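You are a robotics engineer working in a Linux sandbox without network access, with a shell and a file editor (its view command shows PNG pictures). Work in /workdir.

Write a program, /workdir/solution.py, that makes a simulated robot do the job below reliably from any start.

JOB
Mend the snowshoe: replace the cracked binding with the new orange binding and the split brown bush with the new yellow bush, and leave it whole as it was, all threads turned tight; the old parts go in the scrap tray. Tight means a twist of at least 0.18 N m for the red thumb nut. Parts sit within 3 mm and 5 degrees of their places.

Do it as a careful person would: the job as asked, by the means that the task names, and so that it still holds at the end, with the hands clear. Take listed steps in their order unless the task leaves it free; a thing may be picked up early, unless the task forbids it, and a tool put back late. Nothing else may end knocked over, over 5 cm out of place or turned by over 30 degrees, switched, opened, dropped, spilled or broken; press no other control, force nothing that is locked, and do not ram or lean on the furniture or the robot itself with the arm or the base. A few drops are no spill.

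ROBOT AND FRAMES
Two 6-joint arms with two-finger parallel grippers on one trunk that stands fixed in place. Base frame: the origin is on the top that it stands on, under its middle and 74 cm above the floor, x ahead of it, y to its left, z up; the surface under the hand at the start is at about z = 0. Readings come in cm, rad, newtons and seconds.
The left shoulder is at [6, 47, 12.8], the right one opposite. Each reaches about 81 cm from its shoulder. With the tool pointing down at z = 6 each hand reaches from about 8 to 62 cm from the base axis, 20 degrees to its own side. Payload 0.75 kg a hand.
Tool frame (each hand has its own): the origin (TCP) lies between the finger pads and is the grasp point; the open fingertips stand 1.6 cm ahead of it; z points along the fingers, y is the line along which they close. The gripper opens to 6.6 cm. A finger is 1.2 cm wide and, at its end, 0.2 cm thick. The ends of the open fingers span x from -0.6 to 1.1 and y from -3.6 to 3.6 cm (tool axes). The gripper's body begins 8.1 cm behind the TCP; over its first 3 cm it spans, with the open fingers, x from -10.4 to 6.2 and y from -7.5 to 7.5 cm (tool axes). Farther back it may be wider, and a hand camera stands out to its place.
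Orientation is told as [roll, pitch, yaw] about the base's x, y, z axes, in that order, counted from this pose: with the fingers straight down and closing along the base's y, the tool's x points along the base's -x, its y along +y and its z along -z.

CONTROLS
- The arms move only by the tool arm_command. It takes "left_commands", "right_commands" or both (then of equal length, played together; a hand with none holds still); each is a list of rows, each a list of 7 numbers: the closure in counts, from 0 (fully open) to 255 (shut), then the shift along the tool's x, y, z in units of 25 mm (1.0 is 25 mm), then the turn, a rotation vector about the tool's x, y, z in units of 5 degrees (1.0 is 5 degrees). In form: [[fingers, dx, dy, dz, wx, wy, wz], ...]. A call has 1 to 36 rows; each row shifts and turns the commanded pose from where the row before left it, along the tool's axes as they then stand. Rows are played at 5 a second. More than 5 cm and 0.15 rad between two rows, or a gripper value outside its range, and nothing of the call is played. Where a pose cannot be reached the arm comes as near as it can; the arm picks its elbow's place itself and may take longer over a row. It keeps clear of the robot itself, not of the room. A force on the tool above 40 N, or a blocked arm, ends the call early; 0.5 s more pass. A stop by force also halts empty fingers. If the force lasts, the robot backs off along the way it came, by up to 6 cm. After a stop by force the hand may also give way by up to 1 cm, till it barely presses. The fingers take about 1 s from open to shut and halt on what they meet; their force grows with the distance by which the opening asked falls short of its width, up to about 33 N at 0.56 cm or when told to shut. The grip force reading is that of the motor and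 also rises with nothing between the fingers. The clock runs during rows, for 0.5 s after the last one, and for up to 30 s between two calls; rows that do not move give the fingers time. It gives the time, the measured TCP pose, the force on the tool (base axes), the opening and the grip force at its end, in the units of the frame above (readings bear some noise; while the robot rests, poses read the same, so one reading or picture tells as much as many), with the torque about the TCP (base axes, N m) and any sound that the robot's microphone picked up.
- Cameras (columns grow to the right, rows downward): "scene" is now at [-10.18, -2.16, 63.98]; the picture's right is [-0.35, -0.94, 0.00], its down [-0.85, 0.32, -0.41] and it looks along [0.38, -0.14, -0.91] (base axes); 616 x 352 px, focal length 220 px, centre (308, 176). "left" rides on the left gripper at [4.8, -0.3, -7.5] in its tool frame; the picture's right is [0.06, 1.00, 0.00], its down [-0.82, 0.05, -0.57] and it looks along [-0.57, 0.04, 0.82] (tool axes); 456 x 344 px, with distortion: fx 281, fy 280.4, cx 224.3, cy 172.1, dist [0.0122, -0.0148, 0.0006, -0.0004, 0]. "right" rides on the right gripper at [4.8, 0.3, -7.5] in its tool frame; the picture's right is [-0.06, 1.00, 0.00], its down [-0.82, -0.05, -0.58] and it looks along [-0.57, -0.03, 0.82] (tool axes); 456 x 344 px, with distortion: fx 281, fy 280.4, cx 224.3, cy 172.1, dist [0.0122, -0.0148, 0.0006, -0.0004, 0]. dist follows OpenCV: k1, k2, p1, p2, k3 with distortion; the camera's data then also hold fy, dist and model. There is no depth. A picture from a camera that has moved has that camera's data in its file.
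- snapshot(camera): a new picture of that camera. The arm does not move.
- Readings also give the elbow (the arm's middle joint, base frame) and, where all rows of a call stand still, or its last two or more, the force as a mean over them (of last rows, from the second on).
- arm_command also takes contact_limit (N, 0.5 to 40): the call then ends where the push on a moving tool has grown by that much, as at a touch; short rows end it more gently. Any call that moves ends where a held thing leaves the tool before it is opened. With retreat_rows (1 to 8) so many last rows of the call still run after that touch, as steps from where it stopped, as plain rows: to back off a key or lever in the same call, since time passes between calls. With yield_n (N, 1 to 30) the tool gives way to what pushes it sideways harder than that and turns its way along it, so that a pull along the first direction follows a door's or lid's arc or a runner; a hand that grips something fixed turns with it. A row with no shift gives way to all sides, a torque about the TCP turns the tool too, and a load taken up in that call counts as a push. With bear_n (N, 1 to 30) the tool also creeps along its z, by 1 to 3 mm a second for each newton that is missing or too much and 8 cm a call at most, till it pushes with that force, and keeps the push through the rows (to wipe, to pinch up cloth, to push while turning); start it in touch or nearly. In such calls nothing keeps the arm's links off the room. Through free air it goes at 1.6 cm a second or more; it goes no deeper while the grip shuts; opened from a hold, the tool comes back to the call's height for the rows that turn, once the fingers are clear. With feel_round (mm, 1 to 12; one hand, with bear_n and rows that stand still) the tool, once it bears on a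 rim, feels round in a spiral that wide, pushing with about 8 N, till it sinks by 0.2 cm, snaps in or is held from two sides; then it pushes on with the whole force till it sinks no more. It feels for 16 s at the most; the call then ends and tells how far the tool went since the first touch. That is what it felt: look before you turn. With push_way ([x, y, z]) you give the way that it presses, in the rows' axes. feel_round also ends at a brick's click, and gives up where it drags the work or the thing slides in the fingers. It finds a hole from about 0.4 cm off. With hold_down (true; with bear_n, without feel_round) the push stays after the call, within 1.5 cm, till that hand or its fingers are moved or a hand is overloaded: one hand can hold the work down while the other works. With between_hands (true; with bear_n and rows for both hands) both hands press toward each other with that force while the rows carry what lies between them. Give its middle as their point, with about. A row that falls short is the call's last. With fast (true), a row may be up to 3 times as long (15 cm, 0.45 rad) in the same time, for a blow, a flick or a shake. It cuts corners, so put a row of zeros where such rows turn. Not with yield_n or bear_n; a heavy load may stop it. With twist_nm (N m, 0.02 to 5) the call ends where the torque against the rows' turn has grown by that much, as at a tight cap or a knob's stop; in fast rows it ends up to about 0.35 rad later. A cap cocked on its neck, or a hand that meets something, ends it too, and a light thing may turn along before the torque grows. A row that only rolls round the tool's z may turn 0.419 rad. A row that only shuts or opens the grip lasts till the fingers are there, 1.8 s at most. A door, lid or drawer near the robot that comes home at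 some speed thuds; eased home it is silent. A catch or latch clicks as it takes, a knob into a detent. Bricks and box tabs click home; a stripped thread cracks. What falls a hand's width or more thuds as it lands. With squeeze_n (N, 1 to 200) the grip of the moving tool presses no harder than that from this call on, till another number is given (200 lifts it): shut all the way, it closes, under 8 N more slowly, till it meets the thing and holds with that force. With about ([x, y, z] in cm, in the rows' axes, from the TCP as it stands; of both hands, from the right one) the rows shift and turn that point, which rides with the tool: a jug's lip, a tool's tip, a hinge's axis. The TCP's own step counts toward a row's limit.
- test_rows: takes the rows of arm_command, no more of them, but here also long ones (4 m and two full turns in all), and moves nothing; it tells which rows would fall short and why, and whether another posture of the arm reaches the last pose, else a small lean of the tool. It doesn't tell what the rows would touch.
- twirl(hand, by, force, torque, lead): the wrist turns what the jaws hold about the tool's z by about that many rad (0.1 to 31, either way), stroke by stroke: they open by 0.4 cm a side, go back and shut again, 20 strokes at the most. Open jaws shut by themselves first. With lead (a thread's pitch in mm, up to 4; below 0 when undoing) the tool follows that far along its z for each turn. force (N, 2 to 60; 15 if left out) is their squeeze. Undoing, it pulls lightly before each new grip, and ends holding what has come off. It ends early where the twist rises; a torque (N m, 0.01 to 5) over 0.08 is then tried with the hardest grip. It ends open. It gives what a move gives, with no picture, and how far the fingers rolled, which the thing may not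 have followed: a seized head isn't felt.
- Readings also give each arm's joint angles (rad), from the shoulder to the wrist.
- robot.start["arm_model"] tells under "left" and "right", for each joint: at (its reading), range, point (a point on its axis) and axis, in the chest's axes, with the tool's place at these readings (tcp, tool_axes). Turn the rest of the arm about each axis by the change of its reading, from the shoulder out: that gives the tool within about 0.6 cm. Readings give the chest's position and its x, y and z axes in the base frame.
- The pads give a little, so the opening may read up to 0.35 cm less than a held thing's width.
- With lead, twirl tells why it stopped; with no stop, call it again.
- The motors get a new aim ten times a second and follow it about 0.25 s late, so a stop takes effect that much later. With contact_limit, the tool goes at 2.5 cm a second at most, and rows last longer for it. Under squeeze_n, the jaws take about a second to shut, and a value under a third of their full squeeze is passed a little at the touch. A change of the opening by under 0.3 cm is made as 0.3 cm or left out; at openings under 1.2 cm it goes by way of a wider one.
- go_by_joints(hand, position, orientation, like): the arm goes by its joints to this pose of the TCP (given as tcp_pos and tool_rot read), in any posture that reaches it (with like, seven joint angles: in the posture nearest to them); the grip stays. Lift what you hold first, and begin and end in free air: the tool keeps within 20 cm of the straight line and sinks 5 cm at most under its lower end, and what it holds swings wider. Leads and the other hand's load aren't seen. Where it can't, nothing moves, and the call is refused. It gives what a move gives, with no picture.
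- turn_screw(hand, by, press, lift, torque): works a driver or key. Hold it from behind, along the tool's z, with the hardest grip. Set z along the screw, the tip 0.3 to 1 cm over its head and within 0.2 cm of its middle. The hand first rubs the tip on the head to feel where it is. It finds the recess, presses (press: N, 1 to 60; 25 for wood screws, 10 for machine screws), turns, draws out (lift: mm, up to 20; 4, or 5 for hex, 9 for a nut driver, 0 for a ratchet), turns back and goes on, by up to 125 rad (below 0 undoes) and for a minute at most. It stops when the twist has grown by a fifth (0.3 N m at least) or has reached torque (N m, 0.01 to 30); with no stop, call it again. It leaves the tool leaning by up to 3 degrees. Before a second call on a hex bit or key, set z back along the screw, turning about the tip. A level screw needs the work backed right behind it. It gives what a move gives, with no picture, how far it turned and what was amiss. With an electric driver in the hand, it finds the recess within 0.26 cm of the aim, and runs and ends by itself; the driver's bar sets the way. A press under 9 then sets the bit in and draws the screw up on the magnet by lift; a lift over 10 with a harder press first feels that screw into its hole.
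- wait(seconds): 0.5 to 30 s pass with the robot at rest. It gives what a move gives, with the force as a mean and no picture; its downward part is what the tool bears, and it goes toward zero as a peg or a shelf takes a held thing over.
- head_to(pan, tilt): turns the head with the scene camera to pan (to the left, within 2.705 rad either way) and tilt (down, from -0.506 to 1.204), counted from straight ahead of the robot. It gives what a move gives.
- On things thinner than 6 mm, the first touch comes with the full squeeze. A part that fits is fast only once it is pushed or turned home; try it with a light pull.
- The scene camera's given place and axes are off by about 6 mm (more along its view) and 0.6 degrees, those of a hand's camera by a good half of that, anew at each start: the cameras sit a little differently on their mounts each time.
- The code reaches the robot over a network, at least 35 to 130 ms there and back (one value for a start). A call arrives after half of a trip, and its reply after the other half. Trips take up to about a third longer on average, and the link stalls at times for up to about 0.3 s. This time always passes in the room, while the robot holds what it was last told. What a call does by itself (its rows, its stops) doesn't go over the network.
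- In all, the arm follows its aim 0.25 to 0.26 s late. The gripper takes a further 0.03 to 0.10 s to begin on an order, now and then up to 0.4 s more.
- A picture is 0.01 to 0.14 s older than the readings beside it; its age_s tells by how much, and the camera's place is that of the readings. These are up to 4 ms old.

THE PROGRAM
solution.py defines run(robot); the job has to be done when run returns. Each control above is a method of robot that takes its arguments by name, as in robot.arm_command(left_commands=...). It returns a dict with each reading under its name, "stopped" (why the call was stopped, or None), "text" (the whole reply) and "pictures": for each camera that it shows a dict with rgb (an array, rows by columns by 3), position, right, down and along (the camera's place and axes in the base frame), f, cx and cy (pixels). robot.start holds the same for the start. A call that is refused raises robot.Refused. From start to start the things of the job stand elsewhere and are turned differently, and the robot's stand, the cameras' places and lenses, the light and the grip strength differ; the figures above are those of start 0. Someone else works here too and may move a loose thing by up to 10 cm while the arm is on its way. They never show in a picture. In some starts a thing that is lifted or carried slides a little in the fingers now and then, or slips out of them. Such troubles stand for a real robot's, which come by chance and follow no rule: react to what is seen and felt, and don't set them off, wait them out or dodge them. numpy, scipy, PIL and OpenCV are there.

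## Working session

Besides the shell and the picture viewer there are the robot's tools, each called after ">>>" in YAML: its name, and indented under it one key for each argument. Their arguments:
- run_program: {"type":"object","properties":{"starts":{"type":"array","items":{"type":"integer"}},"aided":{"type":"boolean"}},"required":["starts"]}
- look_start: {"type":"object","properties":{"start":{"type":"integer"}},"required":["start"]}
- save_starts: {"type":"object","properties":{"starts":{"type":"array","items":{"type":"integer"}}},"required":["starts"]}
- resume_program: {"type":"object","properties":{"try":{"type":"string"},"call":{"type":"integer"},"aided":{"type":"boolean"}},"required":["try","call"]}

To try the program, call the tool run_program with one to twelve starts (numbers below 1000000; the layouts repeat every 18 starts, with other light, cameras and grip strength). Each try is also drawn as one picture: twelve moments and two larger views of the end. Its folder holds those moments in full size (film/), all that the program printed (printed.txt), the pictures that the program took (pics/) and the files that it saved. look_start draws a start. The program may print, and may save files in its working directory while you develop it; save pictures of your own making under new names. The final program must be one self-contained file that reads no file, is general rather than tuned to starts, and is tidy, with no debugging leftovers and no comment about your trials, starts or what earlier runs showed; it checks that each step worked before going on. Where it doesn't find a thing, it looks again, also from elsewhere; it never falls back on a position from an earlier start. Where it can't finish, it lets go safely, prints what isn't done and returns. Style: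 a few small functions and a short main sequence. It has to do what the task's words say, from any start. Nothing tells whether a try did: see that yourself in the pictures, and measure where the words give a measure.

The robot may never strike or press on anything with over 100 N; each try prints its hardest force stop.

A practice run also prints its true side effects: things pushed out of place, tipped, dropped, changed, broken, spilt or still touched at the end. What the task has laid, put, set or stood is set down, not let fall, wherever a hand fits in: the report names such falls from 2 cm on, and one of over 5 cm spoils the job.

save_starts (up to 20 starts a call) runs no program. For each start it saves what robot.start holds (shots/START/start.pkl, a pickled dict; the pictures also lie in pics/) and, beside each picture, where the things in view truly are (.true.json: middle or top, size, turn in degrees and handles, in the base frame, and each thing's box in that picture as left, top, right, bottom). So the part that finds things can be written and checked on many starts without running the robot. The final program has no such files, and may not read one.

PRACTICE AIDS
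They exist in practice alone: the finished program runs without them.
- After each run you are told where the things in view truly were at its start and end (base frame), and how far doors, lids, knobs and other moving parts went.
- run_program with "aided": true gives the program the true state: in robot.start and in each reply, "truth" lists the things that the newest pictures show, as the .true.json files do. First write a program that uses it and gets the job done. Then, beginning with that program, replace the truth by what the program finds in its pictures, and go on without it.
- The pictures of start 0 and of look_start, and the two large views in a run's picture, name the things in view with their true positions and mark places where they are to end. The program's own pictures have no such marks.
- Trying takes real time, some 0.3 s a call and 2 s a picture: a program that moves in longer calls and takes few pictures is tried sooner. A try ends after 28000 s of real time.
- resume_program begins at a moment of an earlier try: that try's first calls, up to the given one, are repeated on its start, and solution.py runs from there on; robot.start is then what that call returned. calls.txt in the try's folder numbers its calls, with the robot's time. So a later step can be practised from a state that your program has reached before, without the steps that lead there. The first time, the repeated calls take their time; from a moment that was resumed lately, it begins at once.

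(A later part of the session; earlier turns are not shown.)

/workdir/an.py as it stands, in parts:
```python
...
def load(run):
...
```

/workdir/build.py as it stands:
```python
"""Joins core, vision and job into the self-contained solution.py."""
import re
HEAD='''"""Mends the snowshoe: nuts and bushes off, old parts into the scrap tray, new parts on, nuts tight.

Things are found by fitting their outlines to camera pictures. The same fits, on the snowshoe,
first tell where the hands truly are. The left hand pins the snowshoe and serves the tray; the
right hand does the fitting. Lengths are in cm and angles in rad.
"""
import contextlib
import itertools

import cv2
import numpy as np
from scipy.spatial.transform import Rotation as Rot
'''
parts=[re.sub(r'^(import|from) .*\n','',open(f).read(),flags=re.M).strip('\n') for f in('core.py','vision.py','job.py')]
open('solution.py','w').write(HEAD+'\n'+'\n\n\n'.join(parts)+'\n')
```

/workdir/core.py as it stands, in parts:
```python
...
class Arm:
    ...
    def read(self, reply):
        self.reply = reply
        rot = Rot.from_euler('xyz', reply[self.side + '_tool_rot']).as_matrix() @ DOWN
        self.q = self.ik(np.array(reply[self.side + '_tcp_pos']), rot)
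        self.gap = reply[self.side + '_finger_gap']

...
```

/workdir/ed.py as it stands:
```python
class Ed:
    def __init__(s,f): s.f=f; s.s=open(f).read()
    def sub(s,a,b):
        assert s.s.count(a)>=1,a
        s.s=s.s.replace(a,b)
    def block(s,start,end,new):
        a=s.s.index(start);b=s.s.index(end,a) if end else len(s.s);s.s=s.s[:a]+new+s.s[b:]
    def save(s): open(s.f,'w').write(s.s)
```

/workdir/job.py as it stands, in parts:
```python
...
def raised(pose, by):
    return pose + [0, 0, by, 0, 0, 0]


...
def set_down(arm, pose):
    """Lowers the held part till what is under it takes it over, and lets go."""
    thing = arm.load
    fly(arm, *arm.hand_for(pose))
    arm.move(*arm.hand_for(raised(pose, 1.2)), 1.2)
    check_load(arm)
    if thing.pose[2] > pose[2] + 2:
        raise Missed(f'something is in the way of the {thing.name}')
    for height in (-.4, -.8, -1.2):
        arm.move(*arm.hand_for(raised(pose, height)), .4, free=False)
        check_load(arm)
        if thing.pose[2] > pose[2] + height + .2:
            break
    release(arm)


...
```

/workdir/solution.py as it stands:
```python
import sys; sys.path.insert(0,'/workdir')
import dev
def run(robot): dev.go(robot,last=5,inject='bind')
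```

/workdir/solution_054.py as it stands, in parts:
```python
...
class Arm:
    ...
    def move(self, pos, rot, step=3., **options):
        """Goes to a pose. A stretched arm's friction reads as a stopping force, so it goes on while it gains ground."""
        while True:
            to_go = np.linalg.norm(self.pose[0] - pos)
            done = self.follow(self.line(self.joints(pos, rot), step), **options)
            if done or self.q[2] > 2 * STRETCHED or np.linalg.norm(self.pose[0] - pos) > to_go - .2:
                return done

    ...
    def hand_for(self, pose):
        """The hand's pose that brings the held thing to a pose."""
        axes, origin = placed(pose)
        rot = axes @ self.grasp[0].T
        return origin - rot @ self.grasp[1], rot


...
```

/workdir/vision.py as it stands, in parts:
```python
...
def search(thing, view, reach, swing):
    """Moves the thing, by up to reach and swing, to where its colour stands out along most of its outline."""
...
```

>>> run_program:
  starts: [286,303,304,307,308,309,310,311,312,313,314,315]
  aided: true

```text
start 286: the program ran to its end; ended at 689 s after 386 calls; force stops 0; side effects: snowshoe is still touched; picture: runs/059_start286/film.png
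truly, at the start (base frame, cm): orange binding middle [34.2, -46.2, 2.7], turned 66.0 degrees; yellow bush middle [42.8, -14.5, 3.1], turned -90.0 degrees; new yellow bush middle [19.2, -35.4, 0.6], turned 154.0 degrees; red thumb nut middle [42.8, -14.5, 4.4], turned -90.0 degrees; red thumb nut middle [31.2, -14.5, 4.4], turned -90.0 degrees; cracked binding middle [37.0, -11.0, 4.7], turned -90.0 degrees; scrap tray top [24.5, 26.0, 0.4], turned -89.0 degrees; blue snowshoe middle [37.0, -9.9, 2.5], turned -90.0 degrees; scrap tray middle [24.5, 26.0, 1.8], turned -89.0 degrees; snowshoe leaflet middle [65.9, -7.6, 13.3], turned -87.0 degrees
truly, at the end (base frame, cm): orange binding middle [37.3, -11.3, 4.7], turned -89.0 degrees; yellow bush middle [25.9, -30.2, 0.6], turned -91.0 degrees; new yellow bush middle [19.2, -35.4, 0.6], turned 154.0 degrees; red thumb nut middle [15.7, -24.3, 0.8], turned -180.0 degrees; red thumb nut middle [22.2, -24.4, 0.8], turned 177.0 degrees; cracked binding middle [24.3, 26.1, 3.1], turned -179.0 degrees; split brown bush middle [30.2, 20.1, 1.0], turned -179.0 degrees; scrap tray top [24.5, 26.0, 0.4], turned -89.0 degrees; blue snowshoe middle [37.2, -10.1, 2.5], turned -90.0 degrees; scrap tray middle [24.5, 26.0, 1.8], turned -89.0 degrees; snowshoe leaflet middle [65.9, -7.6, 13.3], turned -87.0 degrees
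Trying again: the cracked binding slipped out.
Trying again: the cracked binding slipped out.
Trying again: the orange binding slipped out.
done 386 688.6 0@0 1@39 2@200 3@268 4@336

start 303: the program ran to its end; ended at 751 s after 409 calls; force stops 0; side effects: snowshoe is still touched; picture: runs/059_start303/film.png
truly, at the start (base frame, cm): orange binding middle [35.1, -42.3, 2.7], turned 159.0 degrees; yellow bush middle [42.8, -9.5, 3.1], turned -90.0 degrees; new yellow bush middle [14.5, -18.9, 0.6], turned -56.0 degrees; red thumb nut middle [42.8, -9.5, 4.4], turned -90.0 degrees; red thumb nut middle [31.2, -9.5, 4.4], turned -90.0 degrees; cracked binding middle [37.0, -6.0, 4.7], turned -90.0 degrees; split brown bush middle [31.2, -9.5, 3.1], turned -90.0 degrees; scrap tray top [31.6, 29.8, 0.4], turned -90.0 degrees; blue snowshoe middle [37.0, -4.9, 2.5], turned -90.0 degrees; scrap tray middle [31.6, 29.8, 1.8], turned -90.0 degrees; snowshoe leaflet middle [60.9, -10.6, 13.3], turned -90.0 degrees
truly, at the end (base frame, cm): orange binding middle [36.9, -6.4, 4.7], turned -91.0 degrees; yellow bush middle [22.1, -13.3, 0.6], turned -90.0 degrees; new yellow bush middle [14.5, -18.9, 0.6], turned -56.0 degrees; red thumb nut middle [22.2, -26.3, 0.8], turned 161.0 degrees; red thumb nut middle [21.9, -19.6, 0.8], turned 178.0 degrees; cracked binding middle [31.6, 29.9, 3.1], turned -180.0 degrees; split brown bush middle [37.1, 23.9, 1.0], turned -179.0 degrees; scrap tray top [31.5, 29.8, 0.4], turned -90.0 degrees; blue snowshoe middle [37.0, -5.2, 2.5], turned -91.0 degrees; scrap tray middle [31.5, 29.8, 1.8], turned -90.0 degrees; snowshoe leaflet middle [60.9, -10.6, 13.3], turned -90.0 degrees
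Trying again: the cracked binding slipped out.
Trying again: the cracked binding slipped out.
Trying again: the orange binding slipped out.
done 409 751.0 0@0 1@39 2@194 3@257 4@359

start 304: the program ran to its end; ended at 747 s after 409 calls; force stops 0; side effects: snowshoe is still touched; picture: runs/059_start304/film.png
truly, at the start (base frame, cm): orange binding middle [34.2, -46.2, 2.7], turned 66.0 degrees; new yellow bush middle [19.2, -35.4, 0.6], turned 154.0 degrees; red thumb nut middle [42.8, -14.5, 4.4], turned -90.0 degrees; red thumb nut middle [31.2, -14.5, 4.4], turned -90.0 degrees; cracked binding middle [37.0, -11.0, 4.7], turned -90.0 degrees; split brown bush middle [31.2, -14.5, 3.1], turned -90.0 degrees; scrap tray top [24.5, 26.0, 0.4], turned -89.0 degrees; blue snowshoe middle [37.0, -9.9, 2.5], turned -90.0 degrees; scrap tray middle [24.5, 26.0, 1.8], turned -89.0 degrees
truly, at the end (base frame, cm): orange binding middle [37.3, -11.3, 4.7], turned -90.0 degrees; yellow bush middle [16.0, -24.7, 0.6], turned -89.0 degrees; new yellow bush middle [19.2, -35.4, 0.6], turned 154.0 degrees; red thumb nut middle [25.3, -30.2, 0.8], turned -173.0 degrees; red thumb nut middle [22.1, -24.3, 0.8], turned -177.0 degrees; cracked binding middle [24.4, 26.0, 3.1], turned -179.0 degrees; split brown bush middle [30.1, 20.0, 1.0], turned 179.0 degrees; scrap tray top [24.5, 26.0, 0.4], turned -89.0 degrees; blue snowshoe middle [37.3, -10.1, 2.5], turned -90.0 degrees; scrap tray middle [24.5, 26.0, 1.8], turned -89.0 degrees; snowshoe leaflet middle [66.0, -7.6, 13.3], turned -87.0 degrees
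Trying again: the cracked binding slipped out.
Trying again: the cracked binding is not under the hand.
Trying again: the cracked binding slipped out.
Trying again: the orange binding slipped out.
Trying again: the orange binding was only reached at a slant.
done 409 746.9 0@0 1@39 2@194 3@258 4@338

start 307: the program ran to its end; ended at 802 s after 425 calls; force stops 1, the hardest at 45 N; side effects: none; picture: runs/059_start307/film.png
truly, at the start (base frame, cm): orange binding middle [35.9, -58.0, 2.7], turned 6.0 degrees; yellow bush middle [37.8, -19.5, 3.1], turned -90.0 degrees; new yellow bush middle [46.2, -18.1, 0.6], turned -11.0 degrees; red thumb nut middle [37.8, -19.5, 4.4], turned -90.0 degrees; red thumb nut middle [26.2, -19.5, 4.4], turned -90.0 degrees; cracked binding middle [32.0, -16.0, 4.7], turned -90.0 degrees; scrap tray top [33.6, 22.8, 0.4], turned -100.0 degrees; snowshoe leaflet middle [61.0, -19.0, 13.3], turned -94.0 degrees; scrap tray middle [33.6, 22.8, 1.8], turned -100.0 degrees; blue snowshoe middle [32.0, -14.9, 2.5], turned -90.0 degrees
truly, at the end (base frame, cm): orange binding middle [32.0, -16.4, 4.7], turned -90.0 degrees; yellow bush middle [16.7, -21.4, 0.6], turned -91.0 degrees; new yellow bush middle [46.2, -18.1, 0.6], turned -11.0 degrees; red thumb nut middle [10.9, -25.1, 0.8], turned 178.0 degrees; red thumb nut middle [17.6, -27.6, 0.8], turned 180.0 degrees; cracked binding middle [33.9, 22.9, 3.1], turned 170.0 degrees; split brown bush middle [38.0, 16.0, 1.0], turned 171.0 degrees; scrap tray top [33.6, 22.8, 0.4], turned -100.0 degrees; blue snowshoe middle [32.0, -15.2, 2.5], turned -91.0 degrees; scrap tray middle [33.6, 22.8, 1.8], turned -100.0 degrees; snowshoe leaflet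 middle [61.0, -19.0, 13.3], turned -94.0 degrees
Trying again: the cracked binding slipped out.
Trying again: the cracked binding is not under the hand.
Trying again: the cracked binding slipped out.
Trying again: the cracked binding slipped out.
Trying again: the cracked binding slipped out.
Trying again: the orange binding slipped out.
Trying again: the orange binding was only reached at a slant.
Trying again: the orange binding slipped out.
done 425 801.9 0@0 1@39 2@192 3@257 4@363

start 308: the program ran to its end; ended at 666 s after 375 calls; force stops 1, the hardest at 40 N; side effects: snowshoe is still touched; picture: runs/059_start308/film.png
truly, at the start (base frame, cm): orange binding middle [26.5, -58.2, 2.7], turned -52.0 degrees; yellow bush middle [42.8, -19.5, 3.1], turned -90.0 degrees; new yellow bush middle [22.4, -24.6, 0.6], turned -171.0 degrees; red thumb nut middle [42.8, -19.5, 4.4], turned -90.0 degrees; red thumb nut middle [31.2, -19.5, 4.4], turned -90.0 degrees; cracked binding middle [37.0, -16.0, 4.7], turned -90.0 degrees; scrap tray top [31.0, 22.2, 0.4], turned -83.0 degrees; scrap tray middle [31.0, 22.2, 1.8], turned -83.0 degrees; blue snowshoe middle [37.0, -14.9, 2.5], turned -90.0 degrees
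truly, at the end (base frame, cm): orange binding middle [36.9, -16.1, 4.7], turned -90.0 degrees; yellow bush middle [26.3, -36.0, 0.6], turned -90.0 degrees; new yellow bush middle [22.4, -24.6, 0.6], turned -171.0 degrees; red thumb nut middle [16.3, -26.4, 0.8], turned -170.0 degrees; red thumb nut middle [22.6, -31.0, 0.8], turned 179.0 degrees; cracked binding middle [30.9, 22.0, 3.1], turned -173.0 degrees; split brown bush middle [37.2, 16.8, 1.0], turned -173.0 degrees; scrap tray top [31.0, 22.2, 0.4], turned -83.0 degrees; blue snowshoe middle [36.9, -15.0, 2.5], turned -91.0 degrees; scrap tray middle [31.0, 22.2, 1.8], turned -83.0 degrees; snowshoe leaflet middle [63.5, -15.1, 13.3], turned -95.0 degrees
Trying again: the cracked binding slipped out.
Trying again: the cracked binding slipped out.
Trying again: the orange binding slipped out.
done 375 665.6 0@0 1@39 2@192 3@255 4@324

start 309: the program ran to its end; ended at 689 s after 370 calls; force stops 0; side effects: snowshoe was pushed out of place; snowshoe is still touched; picture: runs/059_start309/film.png
truly, at the start (base frame, cm): orange binding middle [16.3, -28.3, 2.7], turned 68.0 degrees; yellow bush middle [37.8, 5.5, 3.1], turned -90.0 degrees; new yellow bush middle [44.9, -3.6, 0.6], turned 21.0 degrees; red thumb nut middle [37.8, 5.5, 4.4], turned -90.0 degrees; red thumb nut middle [26.2, 5.5, 4.4], turned -90.0 degrees; cracked binding middle [32.0, 9.0, 4.7], turned -90.0 degrees; scrap tray top [44.5, 47.5, 0.4], turned -92.0 degrees; blue snowshoe middle [32.0, 10.1, 2.5], turned -90.0 degrees; scrap tray middle [44.5, 47.5, 1.8], turned -92.0 degrees; snowshoe leaflet middle [60.9, 3.9, 13.3], turned -92.0 degrees
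truly, at the end (base frame, cm): orange binding middle [30.6, -1.6, 4.7], turned -91.0 degrees; yellow bush middle [10.6, -9.8, 0.6], turned -90.0 degrees; new yellow bush middle [44.9, -3.6, 0.6], turned 21.0 degrees; red thumb nut middle [9.5, -16.4, 0.8], turned -174.0 degrees; red thumb nut middle [15.4, -14.0, 0.8], turned 168.0 degrees; cracked binding middle [44.3, 47.5, 3.1], turned 179.0 degrees; split brown bush middle [49.4, 41.3, 1.0], turned 179.0 degrees; scrap tray top [44.5, 47.5, 0.4], turned -92.0 degrees; blue snowshoe middle [30.7, -0.5, 2.5], turned -91.0 degrees; snowshoe leaflet middle [60.9, 3.9, 13.3], turned -92.0 degrees; scrap tray middle [44.5, 47.5, 1.8], turned -92.0 degrees
Trying again: the cracked binding slipped out.
Trying again: the orange binding slipped out.
Trying again: the orange binding was only reached at a slant.
done 370 689.4 0@0 1@39 2@206 3@253 4@296

start 310: the program ran to its end; ended at 614 s after 342 calls; force stops 0; side effects: snowshoe is still touched; picture: runs/059_start310/film.png
truly, at the start (base frame, cm): orange binding middle [37.4, -38.3, 2.7], turned -79.0 degrees; yellow bush middle [37.8, -4.5, 3.1], turned -90.0 degrees; new yellow bush middle [15.1, -24.5, 0.6], turned 57.0 degrees; red thumb nut middle [37.8, -4.5, 4.4], turned -90.0 degrees; red thumb nut middle [26.2, -4.5, 4.4], turned -90.0 degrees; cracked binding middle [32.0, -1.0, 4.7], turned -90.0 degrees; scrap tray top [32.6, 40.2, 0.4], turned -104.0 degrees; blue snowshoe middle [32.0, 0.1, 2.5], turned -90.0 degrees; snowshoe leaflet middle [57.6, 4.2, 13.3], turned -90.0 degrees; scrap tray middle [32.6, 40.2, 1.8], turned -104.0 degrees
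truly, at the end (base frame, cm): orange binding middle [32.6, -1.4, 4.7], turned -88.0 degrees; yellow bush middle [12.0, -18.1, 0.6], turned -88.0 degrees; new yellow bush middle [15.1, -24.5, 0.6], turned 57.0 degrees; red thumb nut middle [20.8, -19.6, 0.8], turned 177.0 degrees; red thumb nut middle [17.1, -14.2, 0.8], turned 166.0 degrees; cracked binding middle [33.2, 40.1, 3.1], turned 166.0 degrees; split brown bush middle [36.9, 33.0, 1.0], turned 168.0 degrees; scrap tray top [32.6, 40.2, 0.4], turned -104.0 degrees; blue snowshoe middle [32.6, -0.2, 2.5], turned -88.0 degrees; scrap tray middle [32.6, 40.2, 1.8], turned -104.0 degrees; snowshoe leaflet middle [57.7, 4.2, 13.3], turned -90.0 degrees
Trying again: the cracked binding slipped out.
Trying again: the orange binding is not under the hand.
Trying again: the orange binding slipped out.
done 342 614.0 0@0 1@39 2@188 3@234 4@277

start 311: the program ran to its end; ended at 766 s after 431 calls; force stops 0; side effects: snowshoe is still touched; picture: runs/059_start311/film.png
truly, at the start (base frame, cm): orange binding middle [30.1, -40.8, 2.7], turned 22.0 degrees; yellow bush middle [42.8, -9.5, 3.1], turned -90.0 degrees; new yellow bush middle [20.1, -9.9, 0.6], turned -170.0 degrees; red thumb nut middle [42.8, -9.5, 4.4], turned -90.0 degrees; red thumb nut middle [31.2, -9.5, 4.4], turned -90.0 degrees; cracked binding middle [37.0, -6.0, 4.7], turned -90.0 degrees; split brown bush middle [31.2, -9.5, 3.1], turned -90.0 degrees; scrap tray top [36.1, 32.3, 0.4], turned -82.0 degrees; blue snowshoe middle [37.0, -4.9, 2.5], turned -90.0 degrees; scrap tray middle [36.1, 32.3, 1.8], turned -82.0 degrees; snowshoe leaflet middle [65.7, 5.8, 13.3], turned -93.0 degrees
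truly, at the end (base frame, cm): orange binding middle [37.2, -6.4, 4.7], turned -89.0 degrees; yellow bush middle [16.5, -22.8, 0.6], turned -89.0 degrees; new yellow bush middle [20.1, -9.9, 0.6], turned -170.0 degrees; red thumb nut middle [22.7, -25.7, 0.8], turned -174.0 degrees; red thumb nut middle [22.2, -19.4, 0.8], turned 167.0 degrees; cracked binding middle [36.0, 32.3, 3.1], turned -172.0 degrees; split brown bush middle [42.1, 27.1, 1.0], turned -172.0 degrees; scrap tray top [36.1, 32.3, 0.4], turned -82.0 degrees; blue snowshoe middle [37.3, -5.2, 2.5], turned -90.0 degrees; scrap tray middle [36.1, 32.3, 1.8], turned -82.0 degrees; snowshoe leaflet middle [65.7, 5.8, 13.3], turned -93.0 degrees
Trying again: the cracked binding slipped out.
Trying again: the cracked binding slipped out.
Trying again: the cracked binding slipped out.
Trying again: the orange binding slipped out.
Trying again: the orange binding is not under the hand.
Trying again: the orange binding was only reached at a slant.
done 431 766.2 0@0 1@43 2@195 3@261 4@347

start 312: the program ran to its end; ended at 708 s after 389 calls; force stops 0; side effects: snowshoe is still touched; picture: runs/059_start312/film.png
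truly, at the start (base frame, cm): orange binding middle [40.2, -52.9, 2.7], turned 40.0 degrees; yellow bush middle [42.8, -19.5, 3.1], turned -90.0 degrees; new yellow bush middle [11.0, -30.5, 0.6], turned -154.0 degrees; red thumb nut middle [42.8, -19.5, 4.4], turned -90.0 degrees; red thumb nut middle [31.2, -19.5, 4.4], turned -90.0 degrees; cracked binding middle [37.0, -16.0, 4.7], turned -90.0 degrees; split brown bush middle [31.2, -19.5, 3.1], turned -90.0 degrees; scrap tray top [33.6, 22.6, 0.4], turned -94.0 degrees; blue snowshoe middle [37.0, -14.9, 2.5], turned -90.0 degrees; scrap tray middle [33.6, 22.6, 1.8], turned -94.0 degrees; snowshoe leaflet middle [68.6, -14.8, 13.3], turned -92.0 degrees
truly, at the end (base frame, cm): orange binding middle [36.9, -16.4, 4.7], turned -90.0 degrees; yellow bush middle [22.0, -23.1, 0.6], turned -90.0 degrees; new yellow bush middle [11.0, -30.5, 0.6], turned -154.0 degrees; red thumb nut middle [25.3, -35.0, 0.8], turned -158.0 degrees; red thumb nut middle [22.2, -29.4, 0.8], turned 177.0 degrees; cracked binding middle [33.6, 22.6, 3.1], turned 176.0 degrees; split brown bush middle [38.6, 16.1, 1.0], turned 176.0 degrees; scrap tray top [33.6, 22.6, 0.4], turned -94.0 degrees; blue snowshoe middle [37.0, -15.2, 2.5], turned -91.0 degrees; scrap tray middle [33.6, 22.6, 1.8], turned -94.0 degrees; snowshoe leaflet middle [68.6, -14.8, 13.3], turned -92.0 degrees
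Trying again: the cracked binding slipped out.
Trying again: the cracked binding slipped out.
Trying again: the cracked binding is not under the hand.
Trying again: the orange binding slipped out.
done 389 708.1 0@0 1@39 2@192 3@258 4@339

start 313: the program ran to its end; ended at 686 s after 373 calls; force stops 0; side effects: snowshoe was pushed out of place; snowshoe is still touched; picture: runs/059_start313/film.png
truly, at the start (base frame, cm): orange binding middle [40.0, -33.0, 2.7], turned 41.0 degrees; yellow bush middle [42.8, 0.5, 3.1], turned -90.0 degrees; new yellow bush middle [14.4, -13.7, 0.6], turned -123.0 degrees; red thumb nut middle [42.8, 0.5, 4.4], turned -90.0 degrees; red thumb nut middle [31.2, 0.5, 4.4], turned -90.0 degrees; cracked binding middle [37.0, 4.0, 4.7], turned -90.0 degrees; split brown bush middle [31.2, 0.5, 3.1], turned -90.0 degrees; scrap tray top [33.2, 39.0, 0.4], turned -89.0 degrees; blue snowshoe middle [37.0, 5.1, 2.5], turned -90.0 degrees; scrap tray middle [33.2, 39.0, 1.8], turned -89.0 degrees; snowshoe leaflet middle [66.9, 2.9, 13.3], turned -94.0 degrees
truly, at the end (base frame, cm): orange binding middle [31.6, -1.9, 4.7], turned -90.0 degrees; yellow bush middle [16.5, -7.8, 0.6], turned -90.0 degrees; new yellow bush middle [14.4, -13.7, 0.6], turned -123.0 degrees; red thumb nut middle [11.7, -19.6, 0.8], turned 175.0 degrees; red thumb nut middle [18.4, -19.0, 0.8], turned 171.0 degrees; cracked binding middle [33.6, 39.0, 3.1], turned -179.0 degrees; split brown bush middle [38.4, 33.1, 1.0], turned -179.0 degrees; scrap tray top [33.2, 39.0, 0.4], turned -89.0 degrees; blue snowshoe middle [31.7, -0.7, 2.5], turned -90.0 degrees; scrap tray middle [33.2, 39.0, 1.8], turned -89.0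 degrees; snowshoe leaflet middle [66.9, 2.9, 13.3], turned -94.0 degrees
Trying again: the cracked binding slipped out.
Trying again: the orange binding slipped out.
Trying again: the orange binding was only reached at a slant.
done 373 685.5 0@0 1@39 2@214 3@262 4@301

start 314: the program ran to its end; ended at 729 s after 400 calls; force stops 0; side effects: snowshoe is still touched; picture: runs/059_start314/film.png
truly, at the start (base frame, cm): orange binding middle [28.2, -47.7, 2.7], turned -71.0 degrees; yellow bush middle [37.8, -14.5, 3.1], turned -90.0 degrees; new yellow bush middle [13.8, -14.8, 0.6], turned 54.0 degrees; red thumb nut middle [37.8, -14.5, 4.4], turned -90.0 degrees; red thumb nut middle [26.2, -14.5, 4.4], turned -90.0 degrees; cracked binding middle [32.0, -11.0, 4.7], turned -90.0 degrees; scrap tray top [31.8, 30.1, 0.4], turned -97.0 degrees; scrap tray middle [31.8, 30.1, 1.8], turned -97.0 degrees; blue snowshoe middle [32.0, -9.9, 2.5], turned -90.0 degrees
truly, at the end (base frame, cm): orange binding middle [31.9, -11.3, 4.7], turned -90.0 degrees; yellow bush middle [20.6, -30.2, 0.6], turned -90.0 degrees; new yellow bush middle [13.8, -14.8, 0.6], turned 54.0 degrees; red thumb nut middle [11.2, -24.7, 0.8], turned 156.0 degrees; red thumb nut middle [17.1, -24.4, 0.8], turned 178.0 degrees; cracked binding middle [32.0, 30.0, 3.1], turned 172.0 degrees; split brown bush middle [36.5, 23.4, 1.0], turned 173.0 degrees; scrap tray top [31.8, 30.1, 0.4], turned -97.0 degrees; blue snowshoe middle [32.0, -10.2, 2.5], turned -90.0 degrees; scrap tray middle [31.8, 30.1, 1.8], turned -97.0 degrees; snowshoe leaflet middle [62.0, -6.9, 13.3], turned -86.0 degrees
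Trying again: the cracked binding slipped out.
Trying again: the cracked binding slipped out.
Trying again: the orange binding slipped out.
Trying again: the orange binding was only reached at a slant.
done 400 728.9 0@0 1@41 2@196 3@261 4@328

start 315: the program ran to its end; ended at 702 s after 380 calls; force stops 1, the hardest at 49 N; side effects: snowshoe is still touched; picture: runs/059_start315/film.png
truly, at the start (base frame, cm): orange binding middle [31.0, -46.6, 2.7], turned 175.0 degrees; yellow bush middle [37.8, -14.5, 3.1], turned -90.0 degrees; new yellow bush middle [17.4, -23.7, 0.6], turned -115.0 degrees; red thumb nut middle [37.8, -14.5, 4.4], turned -90.0 degrees; red thumb nut middle [26.2, -14.5, 4.4], turned -90.0 degrees; cracked binding middle [32.0, -11.0, 4.7], turned -90.0 degrees; split brown bush middle [26.2, -14.5, 3.1], turned -90.0 degrees; scrap tray top [35.1, 28.9, 0.4], turned -88.0 degrees; blue snowshoe middle [32.0, -9.9, 2.5], turned -90.0 degrees; scrap tray middle [35.1, 28.9, 1.8], turned -88.0 degrees; snowshoe leaflet middle [64.2, -1.7, 13.3], turned -88.0 degrees
truly, at the end (base frame, cm): orange binding middle [32.1, -11.2, 4.7], turned -90.0 degrees; yellow bush middle [17.3, -17.6, 0.6], turned -90.0 degrees; new yellow bush middle [17.4, -23.7, 0.6], turned -115.0 degrees; red thumb nut middle [11.5, -24.7, 0.8], turned -177.0 degrees; red thumb nut middle [20.3, -29.5, 0.8], turned 176.0 degrees; cracked binding middle [35.0, 29.0, 3.1], turned -178.0 degrees; split brown bush middle [40.9, 22.7, 1.0], turned -180.0 degrees; scrap tray top [35.1, 28.9, 0.4], turned -88.0 degrees; blue snowshoe middle [32.2, -10.1, 2.5], turned -90.0 degrees; scrap tray middle [35.1, 28.9, 1.8], turned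 -88.0 degrees; snowshoe leaflet middle [64.2, -1.7, 13.3], turned -88.0 degrees
Trying again: the cracked binding slipped out.
Trying again: the cracked binding slipped out.
Trying again: the orange binding slipped out.
done 380 701.6 0@0 1@39 2@192 3@256 4@328
```

```bash
cd /workdir && cp solution_059.py solution.py; for r in 307 308 315; do echo == $r; grep -B7 -A2 '!! stopped in row.*passed its limit' runs/059_start$r/log.txt | cut -c1-165 | tr -s ' '; done; for r in 307 311; do echo == $r; grep "INJECT\|LANDED\|slipped\|!!.*\(left the\|leaves\|held\)" runs/059_start$r/log.txt | cut -c1-150 | tr -s ' ' | uniq; done
```

```text
== 307
 106 208.3 shut r [ 26.23 -19.66 5.74] tilt[ 0. -0.5] q5=2.90 e=[ 0 -13 -2 0 0 -1] Fz=-0.7 Tz=0.07 gap=2.48
 107 212.2 roll r [ 26.26 -19.65 5.75] tilt[ 0.1 -0.5] q5=-2.90 e=[ 0 -13 -1 0 0 -3] Fz=0.2 Tz=-0.04 gap=2.48
 107 212.2 put_aside right
 107 212.2 set_down right [ 17.75 -28.28 0. 0. 0. -0. ]
 108 215.1 mv r [ 26.16 -19.54 10.92] tilt[-0.4 -0.5] q5=-2.90 e=[ -1 -29 -8 0 2 -3] Fz=-9.6 Tz=0.0 gap=2.48 miss [-1. 1.1 -0.8]
 109 222.5 mv r [ 17.68 -28.41 10.93] tilt[0.3 0.2] q5=1.01 e=[ 1 -17 4 3 4 2] Fz=0.8 Tz=0.06 gap=2.48 miss [-0.6 -1.2 -0.7]
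 110 225.2 mv r [ 17.89 -28.2 2.89] tilt[0.6 0.7] q5=1.01 e=[-1 4 6 4 -6 -3] Fz=7.6 Tz=0.07 gap=2.48 miss [1.5 0.9 2.6]
 111 227.2 !! stopped in row 8 (right hand): the force on the tool passed its limit at 45 N (the readings are from after the stop); the commanded pose is now
 111 227.2 mv r [ 17.86 -28.11 1.64] tilt[0.7 0.8] q5=1.01 e=[0 0 0 0 0 0] Fz=6.7 Tz=-0.03 gap=2.48 miss [1.2 1.9 6.2]
 113 229.3 park nut
== 308
 109 202.9 shut r [ 30.18 -19.74 5.82] tilt[-0.2 -0.1] q5=2.90 e=[ 0 -14 -2 0 0 0] Fz=-0.2 Tz=-0.04 gap=2.48
 110 206.7 roll r [ 30.19 -19.73 5.83] tilt[-0.3 -0. ] q5=-2.89 e=[ 1 -14 -1 -2 -1 -8] Fz=1.6 Tz=-0.09 gap=2.48
 110 206.7 put_aside right
 110 206.7 set_down right [ 21.63 -31.11 0. 0. 0. -0.01]
 111 209.4 mv r [ 30.12 -19.73 11.07] tilt[-0.3 -0.3] q5=-2.89 e=[ -1 -29 -9 1 1 1] Fz=-9.5 Tz=0.03 gap=2.48 miss [-0.7 -0. 0.7]
 112 216.8 mv r [ 21.73 -31.14 11.03] tilt[ 0.4 -0.1] q5=0.81 e=[ -3 -18 6 -1 4 3] Fz=-1.1 Tz=0.01 gap=2.48 miss [0.4 0.1 0.3]
 113 219.3 mv r [ 21.65 -31.13 2.87] tilt[0.4 0.1] q5=0.83 e=[-3 5 4 2 -5 -2] Fz=6.7 Tz=-0.08 gap=2.48 miss [-0.4 0.2 1.7]
 114 221.4 !! stopped in row 8 (right hand): the force on the tool passed its limit at 40 N (the readings are from after the stop); the commanded pose is now
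 114 221.4 mv r [ 21.72 -31.18 1.74] tilt[ 0.3 -0. ] q5=0.81 e=[0 0 0 0 0 0] Fz=4.9 Tz=-0.09 gap=2.48 miss [ 0.4 -0.3 6.4]
 116 223.4 park nut
== 315
 185 343.2 shut r [ 38.58 -14.91 5.7 ] tilt[-0.2 -0.1] q5=2.89 e=[ 0 -17 -6 -2 3 -1] Fz=1.1 Tz=0.03 gap=2.46
 186 347.0 roll r [ 38.55 -14.92 5.7 ] tilt[-0. -0.2] q5=-2.88 e=[ -2 -16 -8 3 4 -18] Fz=0.5 Tz=-0.07 gap=2.46
 186 347.0 put_aside right
 186 347.0 set_down right [ 11.81 -24.88 0. 0. 0. 0. ]
 187 349.8 mv r [ 38.46 -15.05 11.26] tilt[-0.1 -0.3] q5=-2.89 e=[ -1 -34 -10 3 1 -10] Fz=-7.7 Tz=-0.07 gap=2.46 miss [-0.9 -1.3 2.6]
 188 357.0 mv r [ 11.97 -24.97 10.76] tilt[0.4 0.2] q5=1.32 e=[ 1 -19 2 6 8 2] Fz=0.4 Tz=0.1 gap=2.46 miss [ 0. -0.7 -2.4]
 189 359.6 mv r [ 12.02 -24.78 2.84] tilt[0.5 0.5] q5=1.34 e=[-3 4 5 5 -5 -8] Fz=6.2 Tz=-0.05 gap=2.46 miss [0.5 1.2 2. ]
 190 361.6 !! stopped in row 8 (right hand): the force on the tool passed its limit at 49 N (the readings are from after the stop); the commanded pose is now
 190 361.6 mv r [ 12.02 -24.8 1.66] tilt[0.4 0.5] q5=1.33 e=[0 0 0 0 0 0] Fz=6.5 Tz=0.07 gap=2.46 miss [0.6 1. 6.2]
 192 364.4 ===== 2 take_off_bushes
== 307
 268 513.7 INJECT cracked binding 11 12
 269 518.4 LANDED ([11.9, -4.7, 2.7], 0)
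 269 518.4 raised Missed('the cracked binding slipped out')
 292 558.6 !! stopped in row 12 (right hand): the held thing left the tool; the commanded pose is now the measured one
 292 558.6 raised Missed('the cracked binding slipped out')
 304 580.2 !! stopped in row 14 (right hand): the held thing left the tool; the commanded pose is now the measured one
 304 580.2 raised Missed('the cracked binding slipped out')
 339 645.5 INJECT cracked binding 15 17
 340 651.2 LANDED ([33.5, 22.1, 3.1], 0)
 340 651.2 raised Missed('the cracked binding slipped out')
 380 727.9 INJECT orange binding 20 21
 381 734.4 LANDED ([32.0, -16.2, 6.7], 12)
 381 734.4 raised Missed('the orange binding slipped out')
 395 756.8 !! stopped in row 7 (right hand): the held thing left the tool; the commanded pose is now the measured one
 395 756.8 raised Missed('the orange binding slipped out')
== 311
 273 500.4 INJECT cracked binding 7 12
 274 504.2 LANDED ([20.4, 2.8, 2.7], 0)
 274 504.2 raised Missed('the cracked binding slipped out')
 288 526.9 !! stopped in row 15 (right hand): the held thing left the tool; the commanded pose is now the measured one
 288 526.9 raised Missed('the cracked binding slipped out')
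 322 586.9 INJECT cracked binding 13 16
 323 591.9 LANDED ([34.7, 29.4, 4.5], 15)
 323 591.9 raised Missed('the cracked binding slipped out')
 364 663.4 INJECT orange binding 12 19
 365 668.1 LANDED ([40.3, -19.1, 5.2], 20)
 365 668.1 raised Missed('the orange binding slipped out')
```

```bash
cd /workdir && python3 - <<'EOF'
import glob,re,collections
C=collections.Counter();N=collections.Counter();ev=[]
for f in sorted(glob.glob('runs/0[3-5]*/log.txt')):
    L=open(f).read().split('\n');r=f[5:8]
    for i,l in enumerate(L):
        if 'set_down' in l and 'roll' in L[i-2]: N[r]+=1
        if 'passed its limit' in l and 'force' in l:
            ctx=next(x.split()[2] for x in L[i::-1] if x.split()[2] not in('mv','!!','fit','shut','roll','search','adjust'))
            ev.append((f[5:-8].replace('_start','/'),ctx,int(re.search(r'at (\d+) N',l)[1])))
print(dict(N));print([e for e in ev if e[1]=='set_down']);print([e for e in ev if e[1]!='set_down'])
EOF
cat raw.py; python3 - <<'EOF'
import pickle,numpy as np
np.set_printoptions(precision=2,suppress=True,linewidth=200)
for run,ns in(('059_start315',(189,190,191)),('059_start315',(112,113,114,115))):
    log,_=pickle.load(open(f'/workdir/runs/{run}/log.pkl','rb'))
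    for n,name,k,r in log:
        if n in ns and name=='arm_command': print(n,np.array(k['right_commands'])[:,3][-9:]*2.5,r['right_tcp_pos'],r['right_contact_force'])
EOF
```

```text
{'032': 8, '034': 22, '037': 24, '041': 16, '043': 24, '044': 3, '045': 12, '056': 24, '057': 24, '058': 8, '059': 24}
[('032/140', 'set_down', 40), ('032/140', 'set_down', 40), ('032/140', 'set_down', 40), ('056/287', 'set_down', 40), ('057/305', 'set_down', 40), ('059/307', 'set_down', 45), ('059/308', 'set_down', 40), ('059/315', 'set_down', 49)]
[('037/222', 'sight_shoe', 294), ('037/230', 'sight_shoe', 40), ('037/230', 'sight_shoe', 40), ('043/230', 'slip_on', 40), ('043/230', 'slip_on', 40), ('044/222', 'find', 40), ('044/222', 'find', 57), ('044/222', 'find', 61), ('044/222', 'find', 49)]
import pickle,sys,numpy as np
run,a,b=sys.argv[1],int(sys.argv[2]),int(sys.argv[3])
log,_=pickle.load(open(f'runs/{run}/log.pkl','rb'))
for n,c,k,r in log:
    if a<=n<=b:
        print(n,c,{x:(len(y),np.round(y[0],3).tolist()) if isinstance(y,list) else y for x,y in k.items()})
        print('   ',r.get('time_s'),*[r.get('right_'+x) for x in('tcp_pos','tool_rot','contact_force','ft_torque','finger_gap','finger_force')],r.get('left_tcp_pos'),r.get('left_contact_force'),r.get('sound'),r.get('sounds'))
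189 [1.15 1.15 1.15 1.15 1.15 1.15 1.15 0.   0.  ] [11.73, -24.97, 2.85] [-1.8, 1.8, 6.2]
190 [-0.08  0.36  0.36  0.36  0.36  0.36  0.    0.  ] [11.74, -24.99, 1.67] [-1.1, -0.4, 6.5]
191 [-0.23] [11.73, -24.99, 1.67] [1.2, -0.3, -3.5]
112 [0.02 0.02 0.02 0.02 0.02 0.02 0.02 0.   0.  ] [20.16, -29.73, 11.02] [7.2, 9.3, -1.4]
113 [1.15 1.15 1.15 1.15 1.15 1.15 1.15 0.   0.  ] [20.17, -29.74, 3.07] [0.5, 0.7, 7.4]
114 [-0.07  0.35  0.35  0.35  0.35  0.35  0.    0.  ] [20.24, -29.73, 1.67] [-2.0, -1.7, 22.8]
115 [-0.71] [20.25, -29.73, 1.67] [-1.3, -2.5, 0.4]
```

```bash
cd /workdir && python3 - <<'EOF'
from ed import Ed
e=Ed('job.py')
e.sub("arm.move(*arm.hand_for(raised(pose, height)), .4, free=False)","arm.move(*arm.hand_for(raised(pose, height)), .25, free=False)")
e.save()
EOF
python3 build.py && cp solution.py solution_060.py; diff solution_054.py solution.py; awk 'length>120' solution.py | wc -l; grep -n "^import\|^from\|open(" solution.py
```

```text
295c295
<                           'pale grey': lambda: (.72 - abs(r - b + .07)) / .15 + (2 - shade) / .5,
---
>                           'pale grey': lambda: np.minimum(.72 - abs(r - b + .07), .6) / .15 + (2 - shade) / .3,
315a316,318
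>     def footprint(self):
>         return self.plan @ turn(UP * self.pose[5])[:2, :2].T + self.pose[:2]
> 
434,436c437,439
< def fit(thing, view, slack, off=.7):
<     """Refines a pose that is up to off cm wrong, each part by about its slack; gives the share of outline that fits."""
<     start, slack, x = thing.pose.copy(), np.array(slack, float), np.zeros(6)
---
> def refine(thing, view, start, slack, off):
>     """Draws the outline from a start onto the edges within off cm; gives the share of it that fits, and the pose."""
>     thing.pose, x = start, np.zeros(6)
442c445
<     return (misses < 1.2).sum() / sum(len(part[0]) for part in thing.outlines(view))
---
>     return (misses < 1.2).sum() / sum(len(part[0]) for part in thing.outlines(view)), thing.pose
445,449c448
< def fit_either_way(thing, view, slack):
<     """Fits a long thing as it lies and end for end, and keeps the better."""
<     tries = []
<     for thing.pose in (thing.pose, thing.pose - [0, 0, 0, 0, 0, np.copysign(np.pi, thing.pose[5])]):
<         tries.append((fit(thing, view, slack), thing.pose))
---
> def keep_best(thing, tries):
453a453,466
> def fit(thing, view, slack, off=.7):
>     """Mends a pose that is up to off cm wrong, each part by about its slack; gives the share of outline that fits."""
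>     start = thing.pose
>     return keep_best(thing, [refine(thing, view, start, slack, reach) for reach in (off, .4 * off)])
> 
> 
> def fit_any_way(thing, view, propped):
>     """Fits a long thing as it lies and end for end, and also leaning if it may be propped up."""
>     pose = thing.pose * [1, 1, propped, propped, propped, 1]
>     starts = pose, pose - [0, 0, 0, 0, 0, np.copysign(np.pi, pose[5])]
>     slacks = [[1, 1, .2, 0, 0, .1]] + [[1, 1, 1.5, .15, .15, .1]] * int(propped)
>     return keep_best(thing, [refine(thing, view, start, slack, .7) for slack in slacks for start in starts])
> 
> 
573c586
<     """How far points are from everything that stands on the table."""
---
>     """How far points are from everything that stands on the table, the robot included."""
577,579c590,592
<             plan = thing.plan @ turn(UP * thing.pose[5])[:2, :2].T + thing.pose[:2]
<             cv2.fillConvexPoly(free, cv2.convexHull(np.int32(2 * plan + 200.5)), 0)
<     cv2.circle(free, (200, 200), 10, 0, -1)
---
>             cv2.fillConvexPoly(free, cv2.convexHull(np.int32(2 * thing.footprint() + 200.5)), 0)
>     for foot, radius in [(0 * UP, 5), *((arm.shoulder, 12) for arm in bench.arms)]:
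>         cv2.fillConvexPoly(free, np.int32(2 * (foot[:2] + circle(radius)) + 200.5), 0)
589,590c602,604
<     score = np.minimum(room(bench, spots[:, None] + thing.plan[::4] @ axes.T, thing, *bench.mounted).min(1), 4)
<     score -= .15 * span(spots, near)
---
>     rim_and_spine = np.r_[thing.plan[::4], thing.plan[::4] * [0, 1]]
>     clear = room(bench, spots[:, None] + rim_and_spine @ axes.T, thing, *bench.mounted).min(1)
>     score = np.minimum(clear, 4) - 4 * (clear == 0) - .15 * span(spots, near)
625c639,640
<         seen = fit_either_way(thing, view, [1, 1, .2, 0, 0, .1]) > .2
---
>         on_something = thing is not bench.tray and room(bench, thing.footprint(), thing).min() < 1
>         seen = fit_any_way(thing, view, on_something) > .2
784c799
<     if fit(thing, view, [.2, .2, .15, .02, .02, .03 * (not thing.round)]) < (.3 if thing.round else .12):
---
>     if fit(thing, view, [.2, .2, .15, .02, .02, .03 * (not thing.round)]) < (.3 if thing.round else .07):
805c820
<         arm.move(*arm.hand_for(raised(pose, height)), .4, free=False)
---
>         arm.move(*arm.hand_for(raised(pose, height)), .25, free=False)
0
7:import contextlib
8:import itertools
10:import cv2
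11:import numpy as np
12:from scipy.spatial.transform import Rotation as Rot
```

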